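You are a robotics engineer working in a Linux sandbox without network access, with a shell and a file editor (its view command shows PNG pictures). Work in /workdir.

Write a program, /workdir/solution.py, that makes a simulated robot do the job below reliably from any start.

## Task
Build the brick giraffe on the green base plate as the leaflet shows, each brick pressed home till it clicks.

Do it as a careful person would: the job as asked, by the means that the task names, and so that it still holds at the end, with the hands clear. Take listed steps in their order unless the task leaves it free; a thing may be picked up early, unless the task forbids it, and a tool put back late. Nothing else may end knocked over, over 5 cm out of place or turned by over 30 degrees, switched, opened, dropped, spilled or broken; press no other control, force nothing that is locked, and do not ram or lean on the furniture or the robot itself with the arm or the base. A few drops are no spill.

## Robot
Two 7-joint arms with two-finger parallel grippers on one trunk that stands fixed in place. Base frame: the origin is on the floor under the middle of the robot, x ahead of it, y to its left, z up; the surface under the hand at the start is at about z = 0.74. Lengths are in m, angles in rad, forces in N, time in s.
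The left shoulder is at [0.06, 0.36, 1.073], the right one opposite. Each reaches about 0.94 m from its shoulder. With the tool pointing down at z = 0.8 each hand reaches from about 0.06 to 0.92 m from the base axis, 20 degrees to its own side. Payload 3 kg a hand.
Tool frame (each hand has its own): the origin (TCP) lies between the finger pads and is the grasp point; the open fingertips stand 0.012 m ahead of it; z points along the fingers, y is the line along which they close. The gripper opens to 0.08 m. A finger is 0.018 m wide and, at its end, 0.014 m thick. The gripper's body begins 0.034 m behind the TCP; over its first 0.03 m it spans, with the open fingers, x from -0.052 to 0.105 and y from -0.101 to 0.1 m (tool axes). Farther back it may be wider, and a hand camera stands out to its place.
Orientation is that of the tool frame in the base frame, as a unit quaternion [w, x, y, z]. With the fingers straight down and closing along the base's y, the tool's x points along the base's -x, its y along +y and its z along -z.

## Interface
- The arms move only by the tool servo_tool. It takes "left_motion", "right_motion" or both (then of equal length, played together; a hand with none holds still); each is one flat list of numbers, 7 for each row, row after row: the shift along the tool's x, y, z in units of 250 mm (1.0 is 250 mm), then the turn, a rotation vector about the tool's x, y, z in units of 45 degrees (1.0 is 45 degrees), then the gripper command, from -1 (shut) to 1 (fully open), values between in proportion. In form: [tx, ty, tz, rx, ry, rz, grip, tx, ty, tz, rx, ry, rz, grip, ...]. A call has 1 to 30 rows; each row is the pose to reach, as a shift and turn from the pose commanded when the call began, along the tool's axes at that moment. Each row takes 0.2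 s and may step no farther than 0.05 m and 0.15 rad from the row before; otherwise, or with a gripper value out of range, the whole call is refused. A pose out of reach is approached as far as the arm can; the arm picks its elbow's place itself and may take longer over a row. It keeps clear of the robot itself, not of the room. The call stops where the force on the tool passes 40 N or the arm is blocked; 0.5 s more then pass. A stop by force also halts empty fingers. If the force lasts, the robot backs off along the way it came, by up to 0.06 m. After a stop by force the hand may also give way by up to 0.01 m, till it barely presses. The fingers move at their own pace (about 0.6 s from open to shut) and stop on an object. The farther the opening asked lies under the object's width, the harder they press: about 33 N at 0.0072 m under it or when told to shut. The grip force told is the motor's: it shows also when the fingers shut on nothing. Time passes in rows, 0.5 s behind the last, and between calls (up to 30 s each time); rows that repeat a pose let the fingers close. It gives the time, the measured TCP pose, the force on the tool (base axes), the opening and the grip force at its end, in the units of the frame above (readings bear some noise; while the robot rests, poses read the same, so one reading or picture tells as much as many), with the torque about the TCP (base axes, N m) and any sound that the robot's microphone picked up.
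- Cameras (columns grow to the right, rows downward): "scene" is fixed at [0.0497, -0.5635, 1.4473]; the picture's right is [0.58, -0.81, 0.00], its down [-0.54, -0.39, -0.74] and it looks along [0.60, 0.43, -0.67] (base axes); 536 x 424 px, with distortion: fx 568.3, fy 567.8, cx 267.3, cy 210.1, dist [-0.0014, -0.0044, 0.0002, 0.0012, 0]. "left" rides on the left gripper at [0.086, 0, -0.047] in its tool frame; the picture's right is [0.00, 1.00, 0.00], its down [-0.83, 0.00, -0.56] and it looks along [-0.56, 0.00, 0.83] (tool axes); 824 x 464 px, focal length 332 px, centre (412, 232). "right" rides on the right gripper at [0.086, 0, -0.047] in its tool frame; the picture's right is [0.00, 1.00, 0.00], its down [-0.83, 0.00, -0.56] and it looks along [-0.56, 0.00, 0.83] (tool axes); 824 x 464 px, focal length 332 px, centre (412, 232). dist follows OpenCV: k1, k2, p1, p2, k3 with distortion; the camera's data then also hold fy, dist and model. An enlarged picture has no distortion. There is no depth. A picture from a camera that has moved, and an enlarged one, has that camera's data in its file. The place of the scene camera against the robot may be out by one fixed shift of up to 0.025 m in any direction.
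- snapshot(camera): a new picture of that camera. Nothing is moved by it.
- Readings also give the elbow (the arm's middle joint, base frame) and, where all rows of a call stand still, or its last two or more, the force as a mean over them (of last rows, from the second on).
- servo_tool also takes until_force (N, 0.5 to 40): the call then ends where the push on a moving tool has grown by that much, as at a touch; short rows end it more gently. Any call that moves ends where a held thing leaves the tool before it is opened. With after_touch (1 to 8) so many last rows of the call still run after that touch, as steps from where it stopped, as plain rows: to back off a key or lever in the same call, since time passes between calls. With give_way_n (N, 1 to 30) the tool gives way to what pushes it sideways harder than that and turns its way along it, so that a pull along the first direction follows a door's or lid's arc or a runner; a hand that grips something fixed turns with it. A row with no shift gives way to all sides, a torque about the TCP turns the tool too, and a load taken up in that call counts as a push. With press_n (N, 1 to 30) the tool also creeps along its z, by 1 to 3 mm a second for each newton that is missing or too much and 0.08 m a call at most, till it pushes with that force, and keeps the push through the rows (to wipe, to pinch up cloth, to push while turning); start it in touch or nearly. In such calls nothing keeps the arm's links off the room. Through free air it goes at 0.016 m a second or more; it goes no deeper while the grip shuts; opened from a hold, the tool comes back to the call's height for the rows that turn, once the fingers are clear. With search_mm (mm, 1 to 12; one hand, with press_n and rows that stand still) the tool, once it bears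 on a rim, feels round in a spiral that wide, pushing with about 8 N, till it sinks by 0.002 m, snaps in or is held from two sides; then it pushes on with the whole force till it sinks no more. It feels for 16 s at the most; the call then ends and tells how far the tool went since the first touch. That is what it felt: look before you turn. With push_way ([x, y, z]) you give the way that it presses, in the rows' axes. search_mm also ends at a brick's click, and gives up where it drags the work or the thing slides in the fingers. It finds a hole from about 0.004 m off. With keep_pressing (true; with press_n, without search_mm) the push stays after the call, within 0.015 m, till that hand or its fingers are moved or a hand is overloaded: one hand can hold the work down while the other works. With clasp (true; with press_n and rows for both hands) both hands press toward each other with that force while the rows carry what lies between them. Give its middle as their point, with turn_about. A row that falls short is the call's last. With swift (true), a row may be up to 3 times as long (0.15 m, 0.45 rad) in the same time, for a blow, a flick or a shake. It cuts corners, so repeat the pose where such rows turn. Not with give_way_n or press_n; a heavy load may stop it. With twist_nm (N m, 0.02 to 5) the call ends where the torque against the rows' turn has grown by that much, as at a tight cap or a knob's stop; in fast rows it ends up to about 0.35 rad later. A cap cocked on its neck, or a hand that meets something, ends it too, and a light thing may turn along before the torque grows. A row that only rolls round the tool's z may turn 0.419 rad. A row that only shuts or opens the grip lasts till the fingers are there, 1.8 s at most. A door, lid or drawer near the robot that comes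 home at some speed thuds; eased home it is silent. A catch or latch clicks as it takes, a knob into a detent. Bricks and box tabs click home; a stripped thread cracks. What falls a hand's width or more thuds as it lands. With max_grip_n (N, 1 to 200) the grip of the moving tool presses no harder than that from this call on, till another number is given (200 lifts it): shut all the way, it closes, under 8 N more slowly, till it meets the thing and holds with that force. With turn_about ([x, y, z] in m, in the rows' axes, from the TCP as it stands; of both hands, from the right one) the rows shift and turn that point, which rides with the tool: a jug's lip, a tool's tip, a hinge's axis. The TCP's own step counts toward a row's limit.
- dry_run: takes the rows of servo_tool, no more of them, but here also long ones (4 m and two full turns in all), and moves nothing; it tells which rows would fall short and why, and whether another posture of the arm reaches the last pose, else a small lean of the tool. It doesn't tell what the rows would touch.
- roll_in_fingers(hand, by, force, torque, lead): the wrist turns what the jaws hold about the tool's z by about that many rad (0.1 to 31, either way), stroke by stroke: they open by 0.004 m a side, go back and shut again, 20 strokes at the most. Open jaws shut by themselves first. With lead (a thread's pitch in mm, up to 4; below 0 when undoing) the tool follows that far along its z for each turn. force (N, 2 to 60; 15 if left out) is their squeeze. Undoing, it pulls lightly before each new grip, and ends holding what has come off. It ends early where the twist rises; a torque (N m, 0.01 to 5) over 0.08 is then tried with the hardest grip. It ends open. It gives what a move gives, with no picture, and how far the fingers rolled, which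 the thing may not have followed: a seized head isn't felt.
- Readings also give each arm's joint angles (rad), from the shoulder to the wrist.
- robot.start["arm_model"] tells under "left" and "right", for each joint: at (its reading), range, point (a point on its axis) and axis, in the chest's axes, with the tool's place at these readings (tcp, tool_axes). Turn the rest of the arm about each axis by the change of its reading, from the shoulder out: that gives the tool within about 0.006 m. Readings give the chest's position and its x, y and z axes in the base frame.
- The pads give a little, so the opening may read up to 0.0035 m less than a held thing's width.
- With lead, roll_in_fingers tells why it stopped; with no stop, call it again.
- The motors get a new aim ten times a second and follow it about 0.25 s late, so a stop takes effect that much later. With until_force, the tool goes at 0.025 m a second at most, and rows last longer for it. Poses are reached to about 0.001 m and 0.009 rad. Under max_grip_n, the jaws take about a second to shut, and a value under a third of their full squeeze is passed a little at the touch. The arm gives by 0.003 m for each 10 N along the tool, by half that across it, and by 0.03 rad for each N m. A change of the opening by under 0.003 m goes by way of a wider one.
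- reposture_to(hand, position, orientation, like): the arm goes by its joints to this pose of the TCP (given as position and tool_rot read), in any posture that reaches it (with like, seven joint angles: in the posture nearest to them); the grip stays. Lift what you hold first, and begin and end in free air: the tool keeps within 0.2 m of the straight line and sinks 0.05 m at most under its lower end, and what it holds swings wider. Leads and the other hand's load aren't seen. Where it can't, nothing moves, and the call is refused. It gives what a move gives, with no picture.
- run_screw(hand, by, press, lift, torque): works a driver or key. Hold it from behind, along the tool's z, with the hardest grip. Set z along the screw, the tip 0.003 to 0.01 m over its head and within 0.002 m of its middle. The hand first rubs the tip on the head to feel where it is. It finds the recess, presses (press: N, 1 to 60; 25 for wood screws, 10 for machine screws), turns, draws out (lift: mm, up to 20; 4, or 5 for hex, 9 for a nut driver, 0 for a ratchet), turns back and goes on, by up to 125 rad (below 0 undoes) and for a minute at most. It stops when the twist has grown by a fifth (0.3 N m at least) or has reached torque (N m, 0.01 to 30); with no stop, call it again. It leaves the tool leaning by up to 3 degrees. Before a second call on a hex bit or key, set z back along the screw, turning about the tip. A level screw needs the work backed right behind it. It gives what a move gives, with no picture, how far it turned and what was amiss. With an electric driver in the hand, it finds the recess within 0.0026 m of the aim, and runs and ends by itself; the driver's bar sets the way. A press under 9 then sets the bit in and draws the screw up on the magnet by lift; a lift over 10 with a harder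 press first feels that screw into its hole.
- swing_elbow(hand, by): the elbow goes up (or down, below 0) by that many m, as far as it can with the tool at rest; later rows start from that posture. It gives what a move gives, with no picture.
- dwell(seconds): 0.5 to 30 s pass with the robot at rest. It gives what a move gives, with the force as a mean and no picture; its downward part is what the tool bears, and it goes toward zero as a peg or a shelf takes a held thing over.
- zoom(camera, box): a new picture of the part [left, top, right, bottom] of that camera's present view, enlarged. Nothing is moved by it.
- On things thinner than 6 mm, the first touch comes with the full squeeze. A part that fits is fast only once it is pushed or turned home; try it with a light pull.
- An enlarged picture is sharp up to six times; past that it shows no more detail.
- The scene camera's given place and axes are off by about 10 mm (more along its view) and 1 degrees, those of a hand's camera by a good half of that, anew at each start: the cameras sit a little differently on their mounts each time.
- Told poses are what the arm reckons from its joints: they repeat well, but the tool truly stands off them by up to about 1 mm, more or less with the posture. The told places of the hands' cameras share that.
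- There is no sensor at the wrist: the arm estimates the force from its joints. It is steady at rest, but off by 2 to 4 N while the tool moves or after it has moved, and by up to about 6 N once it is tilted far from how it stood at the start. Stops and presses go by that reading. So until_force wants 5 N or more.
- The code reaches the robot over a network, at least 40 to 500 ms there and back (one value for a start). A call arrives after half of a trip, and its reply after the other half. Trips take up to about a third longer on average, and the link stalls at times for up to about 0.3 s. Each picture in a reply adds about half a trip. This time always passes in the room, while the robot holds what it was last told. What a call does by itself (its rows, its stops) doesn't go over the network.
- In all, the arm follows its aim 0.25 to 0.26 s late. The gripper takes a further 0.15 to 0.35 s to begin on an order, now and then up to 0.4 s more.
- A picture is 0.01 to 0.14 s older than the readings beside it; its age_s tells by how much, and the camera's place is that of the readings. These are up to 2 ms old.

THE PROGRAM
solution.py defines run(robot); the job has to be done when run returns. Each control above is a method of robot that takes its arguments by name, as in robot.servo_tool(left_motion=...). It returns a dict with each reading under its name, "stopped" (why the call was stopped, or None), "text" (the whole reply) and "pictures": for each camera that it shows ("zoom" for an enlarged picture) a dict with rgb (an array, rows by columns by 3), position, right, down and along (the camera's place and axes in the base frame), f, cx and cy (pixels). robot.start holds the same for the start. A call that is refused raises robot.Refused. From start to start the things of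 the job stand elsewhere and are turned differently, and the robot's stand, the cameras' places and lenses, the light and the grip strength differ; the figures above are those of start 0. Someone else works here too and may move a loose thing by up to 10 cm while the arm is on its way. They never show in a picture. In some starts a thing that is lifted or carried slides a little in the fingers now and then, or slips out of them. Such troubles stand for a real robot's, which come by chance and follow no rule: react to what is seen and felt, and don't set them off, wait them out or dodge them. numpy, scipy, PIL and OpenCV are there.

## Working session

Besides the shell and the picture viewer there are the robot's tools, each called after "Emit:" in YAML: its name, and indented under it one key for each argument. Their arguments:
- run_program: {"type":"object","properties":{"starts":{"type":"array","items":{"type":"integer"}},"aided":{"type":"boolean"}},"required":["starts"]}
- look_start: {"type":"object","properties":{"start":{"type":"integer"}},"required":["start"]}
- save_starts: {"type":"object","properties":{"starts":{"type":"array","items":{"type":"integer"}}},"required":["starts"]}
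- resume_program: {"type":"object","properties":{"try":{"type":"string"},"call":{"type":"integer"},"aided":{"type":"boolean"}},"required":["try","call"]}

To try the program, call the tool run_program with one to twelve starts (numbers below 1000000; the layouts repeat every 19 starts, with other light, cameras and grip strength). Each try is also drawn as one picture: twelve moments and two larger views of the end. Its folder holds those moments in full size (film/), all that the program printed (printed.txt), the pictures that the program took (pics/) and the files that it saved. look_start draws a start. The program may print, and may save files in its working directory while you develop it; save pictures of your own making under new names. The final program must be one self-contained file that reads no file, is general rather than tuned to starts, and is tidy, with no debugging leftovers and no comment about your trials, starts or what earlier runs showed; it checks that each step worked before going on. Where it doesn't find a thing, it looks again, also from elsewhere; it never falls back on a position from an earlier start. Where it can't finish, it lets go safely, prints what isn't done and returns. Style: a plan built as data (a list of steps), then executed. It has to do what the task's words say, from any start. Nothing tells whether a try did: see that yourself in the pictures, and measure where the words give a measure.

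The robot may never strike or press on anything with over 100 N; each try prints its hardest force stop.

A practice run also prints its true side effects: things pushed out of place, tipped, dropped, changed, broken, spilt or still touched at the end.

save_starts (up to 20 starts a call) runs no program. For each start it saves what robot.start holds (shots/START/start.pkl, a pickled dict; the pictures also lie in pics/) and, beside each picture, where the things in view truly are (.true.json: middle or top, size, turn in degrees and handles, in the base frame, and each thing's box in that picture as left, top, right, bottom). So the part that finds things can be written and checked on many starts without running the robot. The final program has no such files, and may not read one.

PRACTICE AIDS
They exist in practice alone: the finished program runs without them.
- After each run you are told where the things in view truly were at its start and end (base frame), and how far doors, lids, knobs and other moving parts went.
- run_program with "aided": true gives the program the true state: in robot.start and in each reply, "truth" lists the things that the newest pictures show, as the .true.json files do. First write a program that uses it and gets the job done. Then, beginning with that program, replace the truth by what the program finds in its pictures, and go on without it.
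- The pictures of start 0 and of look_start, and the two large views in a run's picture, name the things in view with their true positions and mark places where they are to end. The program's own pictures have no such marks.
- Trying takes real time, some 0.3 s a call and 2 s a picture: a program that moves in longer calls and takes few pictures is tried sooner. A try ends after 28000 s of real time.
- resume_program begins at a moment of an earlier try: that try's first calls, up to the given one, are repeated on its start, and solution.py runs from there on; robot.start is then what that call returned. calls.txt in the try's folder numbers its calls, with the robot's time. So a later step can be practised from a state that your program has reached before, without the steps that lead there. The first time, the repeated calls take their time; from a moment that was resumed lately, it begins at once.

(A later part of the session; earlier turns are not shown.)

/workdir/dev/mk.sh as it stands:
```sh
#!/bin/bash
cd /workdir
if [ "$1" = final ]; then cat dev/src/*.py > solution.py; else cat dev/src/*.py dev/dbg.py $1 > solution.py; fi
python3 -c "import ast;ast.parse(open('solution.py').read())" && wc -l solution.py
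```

```bash
cd /workdir && cat dev/src/e_scene.py dev/src/f_planner.py
```

```text
# ----------------------------------------------------------------- the scene and the room in it

TRAY_THICKNESS = 0.009
RIM_WIDTH, RIM_HEIGHT = 0.008, 0.004
LEAFLET_LENGTH, LEAFLET_LEAN = 0.3, np.radians(30)
FOREARM_DEPTH, FOREARM_WIDTH = 0.075, 0.12
# How far round the tray, to the robot and the right, then ahead and to the left, bricks are sought.
SURROUNDINGS = np.array([[0.16, 0.1], [0.2, 0.25]])
ROOM_TO_THE_WALL = 0.27


def grid(half, z, spacing):
    return box_corners(*(np.linspace(-h, h, 2 + int(2 * h / spacing)) for h in half), np.atleast_1d(z))


def height_of(kind):
    return shape_of(kind).corners[:, 2].max()


@functools.cache
def cover_of(kind, level=True):
    """Points all over the top of a brick, or all over it where it is not level; a patch of
    unknown kind counts as large."""
    if kind is None:
        return grid((0.02, 0.02), 2 * PITCH, 0.006)
    heights = np.linspace(height_of(kind), 0, 1 if level else 4)
    if kind == "horn":
        return np.vstack([circle(0, 0, z, HORN_RADIUS, 16)[0] for z in heights])
    return grid(half_size(kind), heights, 0.006)


def over(pose, kind, point, margin):
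    """Whether the point lies over the foot of a brick of that kind and pose."""
    return (abs(apply(inverse(pose), point)[:2]) < half_size(kind) + margin).all()


def one_and_the_same(a, b):
    """Whether two sightings lie so close that they cannot be of two bricks."""
    margin = 0.006 if a.kind and b.kind else 0.014
    return any(over(p.pose, p.kind or "2x2", q.centre, margin) and abs((q.centre - p.centre) @ p.pose[:3, 2]) < LAYER
               for p, q in ((a, b), (b, a)))


def hand_boxes(shut, opened, margin=0.0, load=None):
    """The low and high corners of boxes, endless toward the wrist, that hold the hand with its
    fingers anywhere between two openings, and its load (corners in the tool's frame)."""
    boxes = [((-0.055, -0.105), (0.048, 0.105), -0.03), ((0.0, -0.038), (0.109, 0.038), -0.03),
             ((-0.095, -0.095), (0.095, 0.095), -0.09)]
    for front, thickness in ((0.0128, 0.0163), (-0.004, 0.021), (-0.012, 0.028), (-0.022, 0.038)):
        inner, outer = shut / 2, opened / 2 + thickness
        boxes += [((-0.0113, inner), (0.0113, outer), front), ((-0.0113, -outer), (0.0113, -inner), front)]
    if load is not None:
        boxes.append((load[:, :2].min(0), load[:, :2].max(0), load[:, 2].max()))
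    return (np.array([(*low, -np.inf) for low, _, _ in boxes]) - margin,
            np.array([(*high, front) for _, high, front in boxes]) + margin)


def front_corners(boxes):
    low, high = boxes
    return np.vstack([np.column_stack([x[:, 0], y[:, 1], high[:, 2]]) for x, y in product((low, high), repeat=2)])


def clearance(boxes, local):
    """The least distance, up to 0.01 m, from the boxes to points in the tool's frame."""
    outside = np.maximum(np.maximum(boxes[0] - local[:, None], local[:, None] - boxes[1]), 0)
    return np.sqrt((outside ** 2).sum(2).min(initial=0.01 ** 2))


class Scene:
    """What is known of the things on the table, and the tool poses at which something went wrong."""

    def __init__(self, plate):
        self.plate, self.floor, self.built, self.bricks, self.mishaps = plate, plate[2, 3], 0, [], []
        self.tray = self.tray_half = self.leaflet = self.fixtures = None

    def note_furniture(self, pictures, masks):
        """Finds the tray, and tells whether it did, and the leaflet; where that is not seen, a wide
        one right behind the tray stands for it."""
        found = find_tray(pictures, masks, self.plate)
        if found is None:
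            return False
        self.tray, self.tray_half = found
        a, b = self.tray_half + RIM_WIDTH / 2
        rims = [apply(shift(x, y), grid(half, RIM_HEIGHT, 0.006)) for side in (-1, 1)
                for x, y, half in ((side * a, 0, (RIM_WIDTH / 2, b)), (0, side * b, (a, RIM_WIDTH / 2)))]
        foot, half_width = find_leaflet(pictures, masks, *found) or (self.tray @ shift(a + 0.03), b + 0.1)
        sheet = foot @ shift(z=-TRAY_THICKNESS) @ turn(y=LEAFLET_LEAN - np.pi / 2) @ shift(LEAFLET_LENGTH / 2)
        half = LEAFLET_LENGTH / 2, max(half_width, 0.21) + 0.01
        self.leaflet = apply(sheet, grid(half, (-0.01, 0), 1))
        self.fixtures = np.vstack([apply(self.tray, np.vstack(rims)), apply(sheet, grid(half, 0.003, 0.012))])
        return True

    def note_plate(self, views):
        """Follows the plate if the pictures, with their masks, show that it has been moved."""
        model = model_after(self.built)
        fits = [find_plate(*view, self.floor, model) for view in views
                if view[0].holds(view[0].project(self.plate[:3, 3]), 0)]
        if any(fits):
            pose = max(filter(None, fits), key=merit_of).pose
            if self.built == 0 and pose[:3, 0] @ self.plate[:3, 0] < 0:
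                pose = pose @ turn(z=np.pi)
            if gap(pose, self.plate) > 0.003 or abs(wrap(heading(pose) - heading(self.plate))) > 0.03:
                self.plate = pose
        self.plate = upright(*self.plate[:2, 3], self.floor, heading(self.plate))

    def note_bricks(self, picture, masks, focus=None):
        """Takes in the loose bricks of a picture; of two views of one brick the better counts."""
        for brick in find_bricks(picture, masks, self.floors, self.model(), focus):
            if unblocked(brick.centre[None], picture.eye, solid(self.leaflet)[None])[0]:
                brick.pose = self.grounded(picture, brick.kind or "2x2", brick.pose)
                twins = [b for b in self.bricks if one_and_the_same(b, brick)]
                if all(brick.merit > b.merit for b in twins):
                    self.bricks = [b for b in self.bricks if b not in twins] + [brick]

    def model(self):
        """The shape of each brick that is built in."""
        return [placed(shape_of(step.kind), self.plate @ seat(step)) for step in PLAN[:self.built]]

    def in_view(self, hand, T, points, built=None):
        """The share of the points that the model leaves in view of the hand's camera at T."""
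        model = model_after(self.built if built is None else built)
        eye = apply(inverse(self.plate) @ T, hand.mount[:3, 3])
        return unblocked(apply(inverse(self.plate), points), eye, model.solids).mean()

    def level(self, points):
        """The height of the tray's floor or of the table under the points."""
        on_tray = (abs(apply(inverse(self.tray), points)[..., :2]) < self.tray_half + RIM_WIDTH - 0.002).all(-1)
        return self.tray[2, 3] - TRAY_THICKNESS * ~on_tray

    def floors(self, picture, pixel):
        """The heights on which a brick seen at the pixel may rest: the ground, then the model's tops."""
        uppermost = {(step.column, step.row): step for step in PLAN[:self.built]}.values()
        found = [self.level(picture.on_level(pixel, self.tray[2, 3] + LAYER / 2))]
        for pose, kind in [(self.plate, "plate")] + [(self.plate @ seat(step), step.kind) for step in uppermost]:
            top = pose[2, 3] + height_of(kind)
            if over(pose, kind, picture.on_level(pixel, top + LAYER / 2), 0.004):
                found.append(top)
        return found

    def grounded(self, picture, kind, pose):
        """A brick's pose, slid along the line of sight till it rests on the nearest floor."""
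        corners, centre = apply(pose, shape_of(kind).corners), apply(pose, centre_of(kind))
        low, pixel = corners[:, 2].min(), picture.project(centre)
        ground = self.level(corners[corners[:, 2] < low + 0.001].mean(0))
        floor = min([ground] + self.floors(picture, pixel)[1:], key=lambda z: abs(z - low))
        return shift(*picture.on_level(pixel, floor + centre[2] - low) - centre) @ pose

    def astray(self, brick):
        """Whether the brick has fallen over or lies on the plate."""
        return brick.pose[2, 2] < 0.995 or over(self.plate, "plate", brick.centre, 0.005)

    def stock(self):
        """For each colour and kind, how many more bricks are known than the plan still needs."""
        stock = Counter((brick.colour, brick.kind) for brick in self.bricks)
        stock.subtract((step.colour, step.kind) for step in PLAN[self.built:])
        return stock

    def doubtful(self):
        """The patches and spare bricks that have the colour of a missing brick, the likeliest first."""
        stock = self.stock()
        colours = {colour for colour, _ in -stock}
        found = [b for b in self.bricks if b.colour in colours and stock[b.colour, b.kind] > 0 and not b.checked
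                 and (apply(inverse(self.tray), b.centre)[:2] * [[-1], [1]] < self.tray_half + SURROUNDINGS).all()]
        return sorted(found, key=lambda b: (b.merit, gap(b.pose, self.tray)))

    def parking(self, hand):
        """A place to wait over the tray's end, where neither the other arm nor a wall is."""
        y = self.tray[1, 3] + hand.sign * (self.tray_half[1] + 0.05)
        return upright(0.46, np.clip(y, -0.5, 0.5), 1.1, 0) @ DOWN

    def open_to(self, hand, pose):
        """Whether the place lies well clear of where the other hand waits."""
        return hand.sign * (pose[1, 3] - self.tray[1, 3]) > 0.24 - self.tray_half[1]

    @contextlib.contextmanager
    def noting_mishap(self, T):
        try:
            yield
        except Trouble:
            self.mishaps.append(T)
            raise

    def went_wrong_at(self, T):
        """Whether the hand has had a mishap in this pose, or in it turned half round."""
        return any(np.linalg.norm(T[:3, 3] - M[:3, 3]) < 0.0028 and abs(T[:3, 1] @ M[:3, 1]) > 0.99
                   and T[:3, 2] @ M[:3, 2] > 0.99 for M in self.mishaps)

    def obstacles(self, without=(), built=None):
        """Points on top of everything but the given bricks, with so many steps built."""
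        steps = PLAN[:self.built if built is None else built]
        return np.vstack([self.fixtures, apply(self.plate, cover_of("plate"))]
                         + [apply(self.plate @ seat(step), cover_of(step.kind)) for step in steps]
                         + [apply(b.pose, cover_of(b.kind, b.pose[2, 2] > 0.995)) for b in self.bricks if b not in without])

    def room(self, hand, T, boxes, obstacles):
        """How much room the hand at T and its forearm leave, up to 0.01 m; 0 where they touch."""
        corners, wrist = apply(T, front_corners(boxes)), hand.wrist(T)
        rightmost = apply(inverse(self.tray), np.vstack([corners, apply(T, (0, 0, -WRIST_BACK)) - [0, 0.08, 0]]))[:, 1].min()
        if (corners[:, 2] < self.level(corners)).any() or rightmost < -self.tray_half[1] - ROOM_TO_THE_WALL:
            return 0.0
        tall = obstacles[obstacles[:, 2] > wrist[2] - FOREARM_DEPTH, :2] - wrist[:2]
        back = -turn(z=hand.bearing(T))[:2, 0]
        if (np.linalg.norm(tall - np.clip(tall @ back, 0, 0.3)[:, None] * back, axis=1) < FOREARM_WIDTH).any():
            return 0.0
        near = (obstacles[:, 2] > corners[:, 2].min() - 0.01) & (abs(obstacles[:, :2] - T[:2, 3]) < 0.25).all(1)
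        return clearance(boxes, apply(inverse(T), obstacles[near]))

    def with_room(self, hand, pose):
        """The pose, or one as near above it as the open hand has room and reach."""
        boxes, obstacles = hand_boxes(0, WIDE_OPEN, 0.02), self.obstacles()
        while pose[2, 3] < 1.2 and not self.room(hand, hand.within_reach(pose), boxes, obstacles):
            pose = shift(z=0.01) @ pose
        return hand.within_reach(pose)

    def route(self, hand, goal, load=None):
        """The corners of the lowest free way from where the hand is to the goal."""
        start, obstacles = hand.tool, self.obstacles()
        boxes = hand_boxes(0, max(hand.opening, hand.asked_opening), 0.012, load)
        for height in np.arange(min(start[2, 3], goal[2, 3]), 1.25, 0.02):
            ends = [hand.within_reach(shift(z=height - T[2, 3]) @ T) if height > T[2, 3] else T for T in (start, goal)]
            if all(self.room(hand, T, boxes, obstacles) for T in hand.path(*ends, pace=0.015)):
                return [T for T in ends if T is not start and T is not goal] + [goal]
        raise Trouble("there is no free way for the hand")


# ------------------------------------------------------------------------------- choosing grasps

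GRIP_HEIGHT = 0.0185
HOVER = 0.04

# The tool's pose in a brick's frame, the brick's width between the fingers, how awkward that is,
# and the pose over the ground in which the brick is let go again.
Grip = namedtuple("Grip", "pose width cost rest")
# A grip on a brick that is first turned into itself (spin), and the opening on the way down.
Grasp = namedtuple("Grasp", "hand brick spin grip opening cost")


def usable(kind, proposals):
    """Those of the (pose, cost, rest) proposals in which the brick fits in the hand, as grips; a
    rest is raised a little where the hand would otherwise touch the ground."""
    found = []
    for pose, cost, rest in proposals:
        local = apply(inverse(pose), cover_of(kind, False))
        width = 2 * abs(local[abs(local[:, 0]) < 0.02, 1]).max()
        drop = max(0.0005 - apply(rest @ pose, front_corners(hand_boxes(width, width + 0.012)))[:, 2].min(), 0)
        if width < WIDE_OPEN - 0.014 and local[:, 2].min() > -0.029 and drop < 0.035:
            found.append(Grip(pose, width, cost + 50 * drop, shift(z=drop) @ rest))
    return found


def grips(kind, quarter_turns, offsets, lifts, pitches=(0,)):
    """Grips on a standing brick; the offsets, of which the first is best, run along the fingers' width."""
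    return usable(kind, [
        (turn(z=k * np.pi / 2) @ shift(x * (1 if k < 2 else -1), 0, GRIP_HEIGHT + lift) @ turn(y=pitch) @ DOWN,
         abs(pitch) + 40 * lift + (lift < 0) + 20 * abs(x - offsets[0]), np.eye(4))
        for pitch, lift, x, k in product(pitches, lifts, offsets, quarter_turns)])


@functools.cache
def pressing_grips(step):
    return grips(step.kind, (0, 1, 2, 3) if step.kind in ("2x2", "horn") else (0, 2), [step.grip], (0, 0.003))


@functools.cache
def carrying_grips(kind):
    """Grips that may also be off centre, lengthwise, high (beside the rim) or pitched (far away)."""
    lifts, pitches, asides = (0, 0.004, 0.008), (0, -0.2, 0.2, -0.37, 0.37, 0.55, 0.7), (0, -0.009, 0.009)
    if "slope" in kind:
        back = -half_size(kind)[0]
        by_the_lip = [grip for lift, pitch in ((-0.004, 0), (-0.003, 0.2), (-0.002, 0.37), (-0.001, 0.55))
                      for grip in grips(kind, (1, 3), asides, (lift,), {pitch, -pitch})]
        return grips(kind, (0, 2), (back + 0.012, back + 0.005), lifts, pitches) + by_the_lip
    offsets = {"2x6": (0, -0.02, 0.02, -0.036, 0.036), "horn": (0,)}.get(kind, asides)
    return grips(kind, (0, 1) if kind == "2x3" else (0,), offsets, lifts, pitches)


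def tips(kind, attitude):
    """The turns about y that make a brick so turned topple toward its foot when let go, with their cost."""
    angles = np.arange(0, np.pi, 0.035)
    corners = apply(attitude, shape_of(kind).corners - centre_of(kind))
    heights = (np.outer(np.sin(angles), corners[:, 0]) - np.outer(np.cos(angles), corners[:, 2])).max(1)
    sunk = np.maximum.accumulate(heights) - heights
    for depth, cost in ((0.0014, 0), (0.0005, 0.4)):
        past = (sunk > depth).argmax()
        rest = angles[past + (np.diff(heights[past:], append=1) > 0).argmax()]
        gain = (turn(y=rest) @ attitude)[2, 2] - attitude[2, 2]
        if past and gain > (-0.1 if kind == "2x6" else 0.3):
            yield angles[past], cost + 1.5 * (gain < 0.3)


def grip_heights(corners):
    return {0.0175, *(max(0.0175, corners[:, 2].max() - depth) for depth in (0, 0.008))}


def tumbling_grips(brick):
    """Grips across a level axis of a fallen brick, about which the wrist then tips it over."""
    kind, proposals = brick.kind, []
    for axis in np.vstack([np.eye(3), -np.eye(3)]):
        across = brick.pose[:3, :3] @ axis
        if abs(across[2]) > 0.4 or (axis[2] and kind != "2x6"):
            continue
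        ahead = np.cross(across, [0, 0, 1]) / np.linalg.norm(across[:2])
        attitude = frame(np.array([ahead, across, np.cross(ahead, across)]) @ brick.pose[:3, :3])
        lying = resting(kind, attitude)
        corners = apply(lying, shape_of(kind).corners)
        offsets = (0,) if "slope" in kind and axis[0] else (0, min(corners[:, 0].min() + 0.012, -0.005))
        for angle, cost in tips(kind, attitude):
            rest = resting(kind, turn(y=angle) @ attitude)
            proposals += [(inverse(lying) @ shift(x, 0, z) @ turn(y=pitch) @ turn(z=half) @ DOWN,
                           cost - 0.4 * pitch - 10 * x, rest) for x, z, pitch, half
                          in product(offsets, grip_heights(corners), np.arange(-0.9, 0.1, 0.15), (0, np.pi))]
    return usable(kind, proposals)


def rough_grips(brick):
    """Grips from any side, whichever way the brick lies, that only serve to get it into the open."""
    lying = resting(brick.kind, frame(brick.pose[:3, :3]))
    heights = grip_heights(apply(lying, shape_of(brick.kind).corners))
    return usable(brick.kind, [
        (inverse(lying) @ turn(z=yaw) @ shift(back * np.sign(pitch), 0, z) @ turn(y=pitch) @ DOWN,
         4 + 0.5 * abs(pitch) + 40 * back + 0.5 * abs(np.sin(2 * (yaw - heading(lying)))), lying)
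        for yaw, pitch, back, z in product(heading(lying) + np.arange(24) * np.pi / 12,
                                           (0.1, 0.4, 0.55, -0.4, -0.75, -1.0), (0, 0.011), heights)])


def awkwardness(hand, T):
    """Grows toward the ends of the arm's reach and of the wrist's range."""
    return 6 * max(hand.stretch(T) - 0.64, 0) + 0.3 * max(abs(hand.wrist_angle(T)) - 1.6, 0)


def spins_of(kind):
    return [turn(z=a) for a in np.arange(0, 6.2, np.pi / 6 if kind == "horn" else symmetry(kind))]


def grasps(scene, hands, brick, choices, obstacles, spins=(np.eye(4),)):
    """The ways to take the brick with one of the grips, the more promising first."""
    options, top = [], brick.centre + box_corners((-0.01, 0.01), (-0.01, 0.01), (0.01,))
    for hand in hands:
        if scene.open_to(hand, brick.pose):
            options += [Grasp(hand, brick, spin, grip, None, grip.cost + awkwardness(hand, T))
                        for grip in choices for spin in spins if hand.reaches(T := brick.pose @ spin @ grip.pose)]
    for grasp in sorted(options, key=lambda option: option.cost):
        T, width = brick.pose @ grasp.spin @ grasp.grip.pose, grasp.grip.width
        for spare in (0.014, 0.007):
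            room = scene.room(grasp.hand, T, hand_boxes(width, width + spare), obstacles)
            if room and not scene.went_wrong_at(T):
                tightness = 60 * max(0.003 - room, 0) + 40 * (0.014 - spare)
                hidden = 1 - scene.in_view(grasp.hand, shift(z=0.03) @ T, top)
                yield grasp._replace(opening=width + spare, cost=grasp.cost + tightness + hidden)
                break


def fits(scene, hand, pose, grip, obstacles):
    """Whether the hand can bring a brick to the pose and open there."""
    T, width = pose @ grip.pose, grip.width
    return (hand.reaches(T) and hand.reaches(shift(z=HOVER) @ T) and scene.open_to(hand, T)
            and scene.room(hand, T, hand_boxes(width, width + 0.012), obstacles) > 0)


def building_grasps(scene, hands, brick, index):
    """The grasps with which a hand can both take the brick and press it on, as that step of the plan."""
    step, obstacles = PLAN[index], scene.obstacles([brick], index)
    goal = scene.plate @ seat(step)
    studs = apply(goal, grid(half_size(step.kind) / 2, 0.005, 1))
    for hand in hands if brick.stands else ():
        choices = [grip._replace(cost=grip.cost + awkwardness(hand, goal @ grip.pose)
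                                 + 1 - scene.in_view(hand, shift(z=HOVER) @ goal @ grip.pose, studs, index))
                   for grip in pressing_grips(step) if fits(scene, hand, goal, grip, obstacles)]
        for grasp in grasps(scene, [hand], brick, choices, obstacles, spins_of(step.kind)):
            start, end = brick.pose @ grasp.spin @ grasp.grip.pose, goal @ grasp.grip.pose
            twist = abs(hand.twist_between(hand.tool, start)) + abs(hand.twist_between(start, end))
            waiting = hand.tool[2, 3] > 1.07
            yield grasp._replace(cost=grasp.cost + 0.04 * twist + 0.2 * waiting + gap(start, end))


def carrying_grasps(scene, hands, brick, built=None, without=(), roughly=False):
    """The few best grasps that only have to lift the brick, or to tip a fallen one; the best first."""
    obstacles = scene.obstacles([brick, *without], built)
    if brick.stands and not roughly:
        found = grasps(scene, hands, brick, carrying_grips(brick.kind), obstacles, spins_of(brick.kind))
    else:
        found = grasps(scene, hands, brick, (rough_grips if roughly else tumbling_grips)(brick), obstacles)
    return sorted(islice(found, 4), key=lambda grasp: grasp.cost)


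def free_spots(scene, hand, brick, grip, for_long):
    """Poses on the tray where the hand can let the brick go: near the plate or, if it is to lie
    there for long, on the hand's own side and clear of the giraffe to come."""
    obstacles = scene.obstacles([brick], len(PLAN) if for_long else None)
    nearest, need = cKDTree(obstacles[:, :2]).query, 0.015 if grip.rest[2, 2] > 0.995 else 0.035
    spots = apply(scene.tray, grid(scene.tray_half - 0.03, 0, 0.015))
    spots = spots[nearest(spots[:, :2])[0] > need + half_size(brick.kind).min()]
    wish = scene.plate[:3, 3] + for_long * np.array([-0.05, 0.28 * hand.sign, 0])
    for spot in sorted(spots, key=lambda p: np.linalg.norm(p - wish)):
        for angle in (0, 0.7, -0.7, 1.4, -1.4, 2.1, -2.1):
            yaw = hand.bearing(shift(*spot)) - hand.sign * WRIST_MIDDLE + angle - heading(grip.rest @ grip.pose)
            pose = upright(*spot, yaw) @ grip.rest
            if (nearest(apply(pose, cover_of(brick.kind))[:, :2])[0].min() > need and not scene.went_wrong_at(pose @ grip.pose)
                    and fits(scene, hand, pose, grip, obstacles)):
                yield pose


def handy(scene, hands, brick):
    """Whether the brick can be built in from where it lies, however late that may be."""
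    steps = [k for k, step in enumerate(PLAN) if (step.colour, step.kind) == (brick.colour, brick.kind)]
    return any(building_grasps(scene, hands, brick, steps[-1]))


def endangered(scene, hands, brick, next_brick):
    """Whether building the next brick in would make it harder to get at this one."""
    now = carrying_grasps(scene, hands, brick)
    later = carrying_grasps(scene, hands, brick, scene.built + 1, [next_brick])
    return bool(now) and (not later or later[0].cost > now[0].cost + 0.15)


def surely(test, brick, spot):
    """Whether the test holds for the brick at the spot, even if it comes to lie a little off it."""
    for x, y, angle in ((0, 0, 0), (0.003, 0, 0.04), (-0.003, 0, -0.04), (0, 0.003, -0.04), (0, -0.003, 0.04)):
        with brick.supposed_at(shift(x, y) @ turned(spot, [angle])[0]):
            if not test():
                return False
    return True


def better_place(scene, hands, brick, needed):
    """A grasp and a free spot for the brick, from which it can be built in if it is needed now; or None."""
    for roughly in (False, True):
        for_long = roughly or not (needed and brick.stands)

        def serves():
            if roughly:
                return carrying_grasps(scene, hands, brick)
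            return for_long or any(building_grasps(scene, hands, brick, scene.built))

        options = [grasp for hand in hands for grasp in carrying_grasps(scene, [hand], brick, roughly=roughly)[:2]]
        for grasp in sorted(options, key=lambda option: option.cost):
            for spot in islice(free_spots(scene, grasp.hand, brick, grasp.grip, for_long), 300):
                if gap(spot, brick.pose) >= brick.stands * (0.08 if for_long else 0.02) and surely(serves, brick, spot):
                    return grasp, spot
        if options and brick.stands:
            break
    return None


def in_the_way(scene, hands, wanted):
    """The other bricks, by how likely they keep the hands from a wanted one or from setting it down."""
    places = [scene.plate] if any(carrying_grasps(scene, hands, b) for b in wanted) else [b.pose for b in wanted]
    others = [b for b in scene.bricks if b.kind and b not in wanted and b.laid_at != scene.built]
    return sorted(others, key=lambda b: min(gap(b.pose, place) for place in places))[:5]


def next_action(scene, hands):
    """The grasp to make next and the spot to let that brick go at; with no spot it is built in."""
    step = PLAN[scene.built]
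    known = [b for b in scene.bricks if b.kind]
    wanted = sorted((b for b in known if (b.colour, b.kind) == (step.colour, step.kind)), key=lambda b: gap(b.pose, scene.plate))
    if not wanted:
        raise Trouble(f"no {step.colour} {step.kind} is to be seen")
    strays = [b for b in known if scene.astray(b)]
    awkward = [b for b in known if b.stands and not handy(scene, hands, b)]
    direct = min((grasp for brick in wanted for grasp in building_grasps(scene, hands, brick, scene.built)),
                 key=lambda grasp: grasp.cost - 0.5 * (grasp.brick in awkward) - 5 * (grasp.brick in strays), default=None)
    if direct:
        to_move = [b for b in awkward if b.laid_at != scene.built and endangered(scene, hands, b, direct.brick)]
    else:
        to_move = wanted + in_the_way(scene, hands, wanted)
    for brick in strays + to_move:
        if not (direct and brick is direct.brick):
            if found := better_place(scene, hands, brick, not direct and brick in wanted):
                return found
    if direct:
        return direct, None
    scene.mishaps = []
    raise Trouble(f"no {step.colour} {step.kind} can be taken")
```

```bash
cd /workdir && dev/mk.sh && cat dev/dbg.py && cat dev/t28.py dev/presses.py dev/hl.sh
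```

```text
1882 solution.py


import pickle,time,traceback,builtins
LOG=[];TR=open('trace.txt','w');CUR={}
np.set_printoptions(suppress=True,precision=2,linewidth=190)
def show(T): return f'{np.round(T[:3,3]*1e3,1)} r{np.round(np.degrees(rotvec(T)),1)}'
def showt(T): return f'{np.round(T[:3,3]*1e3,1)} h{np.degrees(heading(T)):.1f} tilt{np.degrees(np.arccos(min(1,abs(T[2,2])))):.1f}'
def tr(*a):
    t=CUR['b'].hands[0].readings.get('time',0) if 'b' in CUR else 0
    TR.write(f'{t:7.1f} '+' '.join(map(str,a))+'\n');TR.flush()
def print(*a,**k): tr('PRINT',*a);builtins.print(*a,**k)
_init=Builder.__init__
def __init__(self,robot): _init(self,robot);CUR['b']=self
Builder.__init__=__init__
def state(sc): return None if sc is None else dict(vars(sc),fixtures=None,bricks=[dict(vars(x)) for x in sc.bricks])
_look=Hand.look
def look(self,points=None):
    pic=_look(self,points);b=CUR['b']
    LOG.append(dict(hand=self.side,time=self.readings['time'],pic=dict(rgb=cv2.imencode('.png',pic.rgb.astype('u1'))[1],f=pic.focal,cx=pic.centre[0],cy=pic.centre[1]),tool=pic.tool,mount=self.mount,opening=self.opening,tint=self.tint,elbow=self.read('elbow'),joints=self.read('joint angles'),scene=state(b.scene),load=b.load and (b.load.brick.kind,b.load.hold),where=[f.name for f in traceback.extract_stack()[-7:-1]]))
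    tr('    look',len(LOG)-1,self.side,f'f={pic.focal:.0f}')
    return pic
Hand.look=look
_play=Hand.play
def play(self,poses,**o):
    r=_play(self,poses,**o)
    tr('    play',self.side[0],len(poses),{k:v for k,v in o.items() if k!='push_way'} or '',showt(self.tool),'err',np.round((self.tool-poses[-1])[:3,3]*1e3,1),'F',np.round(self.read('contact_force'),1),'op',self.opening,'g',self.read('grip_force'),'STOP '+str(r['stopped'])[:70] if r['stopped'] else '','HEARD '+str(r.get('heard')) if r.get('heard') else '')
    return r
Hand.play=play
_sm=solve_mount
def solve_mount(m,s,f):
    r=_sm(m,s,f);tr('mount',len(s),show(r[0]),'plate',show(r[1]),round(r[2],2));return r
_loc=locate
def locate(picture,shape,guesses,*a,**k):
    f=_loc(picture,shape,guesses,*a,**k)
    w=traceback.extract_stack()[-2].name
    if w in('pinpoint','sight','measure') and not (w=='pinpoint' and len(guesses)==1): tr('    locate',w,f'sup {f.support:.2f} seen {f.seen:.2f}',show(inverse(guesses[0])@f.pose))
    return f
def wrap_method(name,before=None,after=None):
    old=getattr(Builder,name)
    def new(self,*a,**k):
        tr(name,before(self,*a,**k) if before else '')
        r=old(self,*a,**k)
        if after: tr('  ->',name,after(self,r,*a,**k))
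        return r
    setattr(Builder,name,new)
wrap_method('carry_out',lambda b,i:f'======== {i} {PLAN[i].colour} {PLAN[i].kind}')
wrap_method('pick',lambda b,g:f'{g.hand.side} {g.brick.colour} {g.brick.kind} {showt(g.brick.pose)} up {g.brick.pose[2,2]:.2f} grip {showt(g.grip.pose)} open {g.opening:.3f} cost {g.cost:.2f}')
wrap_method('lay_down',lambda b,p:showt(p))
wrap_method('survey',None,lambda b,r:f'plate {showt(b.scene.plate)} stock {dict((k,v) for k,v in b.scene.stock().items() if v)}')
wrap_method('sight',None,lambda b,r,s:f'plate {showt(b.scene.plate)} grip {showt(inverse(b.load.hold))}')
wrap_method('lower',None,lambda b,r,s,n:f'rel {show(inverse(b.scene.plate@seat(s))@b.load.pose)}')
wrap_method('set_on',None,lambda b,r,s,n:f'{r} rel {show(inverse(b.scene.plate@seat(s))@b.load.pose)}')
wrap_method('recover')
wrap_method('press_home',None,lambda b,r,s:f'loose {b.loose_joints()}')
def brs(x): return f'{x.colour} {x.kind} {np.round(x.centre*1e3)} up {x.pose[2,2]:.2f} m{x.merit:.3f}'
wrap_method('inspect',lambda b,x:brs(x),lambda b,r,x:[brs(y) for y in b.scene.bricks if np.linalg.norm(y.centre-x.centre)<.05])
_prep=Builder.prepare
def prepare(self):
    _prep(self);sc=self.scene;CUR['first']=dict(vars(sc),bricks=[dict(vars(x)) for x in sc.bricks])
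Builder.prepare=prepare
def dump(b):
    sc=b.scene
    st=None if sc is None else dict(vars(sc),bricks=[vars(x) for x in sc.bricks])
    pickle.dump(dict(log=LOG,scene=CUR.get('first'),last=st,mounts={h.side:h.mount for h in b.hands}),open('log.pkl','wb'))
_run=run
def run(robot):
    t0=time.time()
    try: _run(robot)
    except Exception: print(traceback.format_exc()[-900:])
    finally:
        dump(CUR['b']);builtins.print('real',round(time.time()-t0),'sim',CUR['b'].hands[0].readings['time'])
import sys,re;sys.path.insert(0,'dev')
from simplan import *
def vec(s): return np.array(s.split(),float)
rows=[]
for r in sorted(glob.glob('runs/01[23]_start*')):
    G=getlog(r);L=open(r+'/trace.txt').read().split('\n');prev=None;n=int(r.split('start')[1])%19
    st=pickle.load(open(f'shots/{n}/start.pkl','rb'))
    for l in L:
        m=re.search(r'======== (\d+)',l)
        if m: step=int(m.group(1))
        if ' look ' in l: e=G['log'][int(l.split()[2])]
        m=re.search(r"play (\w) \d+ (\{.*?\})? ?\[(.*?)\].*tilt(\S+) err \[(.*?)\] F \[(.*?)\] op",l)
        if not m: continue
        cur=dict(h=m.group(1),p=vec(m.group(3)),err=vec(m.group(5)),F=vec(m.group(6)),o=m.group(2) or '')
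        if 'press_n' in cur['o'] and 'until' in prev['o'] and "6" in prev['o'] and cur['F'][2]>15:
            side=e['hand'];A=st['arm_model'][side];q=np.array(e['joints'])
            # jacobian
            T=np.eye(4);ax=[];pt=[]
            for k in range(7):
                a=np.array(A['axis'][k]);p=np.array(A['point'][k]);ax.append(T[:3,:3]@a);pt.append(apply(T,p))
                T=T@shift(*p)@turn(*(a*(q[k]-A['at'][k])))@shift(*-p)
            tcp=apply(T,A['tcp']);J=np.array([np.r_[np.cross(a,tcp-p),a] for a,p in zip(ax,pt)]).T
            sh=np.array(A['point'][0])+st['chest position'];d=cur['p'][:2]/1e3-sh[:2];b=np.arctan2(d[1],d[0]);sg=1 if side=='left' else -1
            Rb=turn(z=b)[:2,:2]
            rows.append(dict(run=r[5:],step=step,sg=sg,J=J,F=cur['F']-base['F'],err=cur['err'],Rb=Rb,dist=np.linalg.norm(d),q=q,elbow=((np.array(e['elbow'])-sh)[:2]@Rb)[1]*sg))
        if 'until' in cur['o'] and '9' in cur['o']: base=cur
        prev=cur
pickle.dump(rows,open('dev/press.pkl','wb'))
print(len(rows))
for lo,hi in((0,2),(3,7),(8,12),(13,17)):
  for dl,dh in((.3,.5),(.5,.6),(.6,.8)):
    x=[r for r in rows if lo<=r['step']<=hi and dl<r['dist']<=dh]
    if not x: continue
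    f=np.array([r['F'][:2]@r['Rb']*[1,r['sg']]/r['F'][2] for r in x]);e=np.array([r['err'][:2]@r['Rb']*[1,r['sg']]/r['F'][2]*20 for r in x])
    print((lo,hi),(dl,dh),len(x),'F/Fz',f.mean(0),f.std(0),'drift/20N',e.mean(0),e.std(0),'elbow',np.mean([r['elbow'] for r in x]).round(3))
import re,sys
lo=int(sys.argv[1])
for r in sys.argv[2:]:
    L=open(f'runs/{r}/trace.txt').read().split('\n');step=-1;net=0
    print('==',r)
    for k,l in enumerate(L):
        m=re.search(r'======== (\d+)',l)
        if m: step=int(m.group(1))
        h=l.split('HEARD')[1] if 'HEARD' in l else ''
        net+=h.count('click')-h.count('pop')
        if '-> lower' in l: low=re.sub(r'\s+',' ',l.split('rel')[1].split('r[')[0])
        if ('press_n' in l and step>=lo) or 'pop' in h or ('click' in h and 'press_n' not in l):
            m=re.search(r"play (\w) \d+ (\{.*?\})? ?\[(.*?)\].*tilt(\S+) err (\[.*?\]) F (\[.*?\]) op \S+ g (\S+)",l)
            print(re.sub(r'\s+',' ',f"{l.split()[0]} s{step} {m.group(1)} {(m.group(2) or '')[-3:-1]} low{low} err{m.group(5)} F{m.group(6)} {h} net{net}"))
    print('net',net)
#!/bin/bash
# hl.sh run t0 t1 [width]: high-level trace
awk -v a=$2 -v b=$3 '$1>=a && $1<=b' /workdir/runs/$1/trace.txt | grep -v -e " play " -e " look " -e "sight $" -e "lower $" -e "set_on $" -e "press_home" -e "survey $" -e "recover" -e " sight " -e "locate measure" | sed 's/  */ /g; s/tilt/t/g; s/np.float64//g' | cut -c1-${4:-170}
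```

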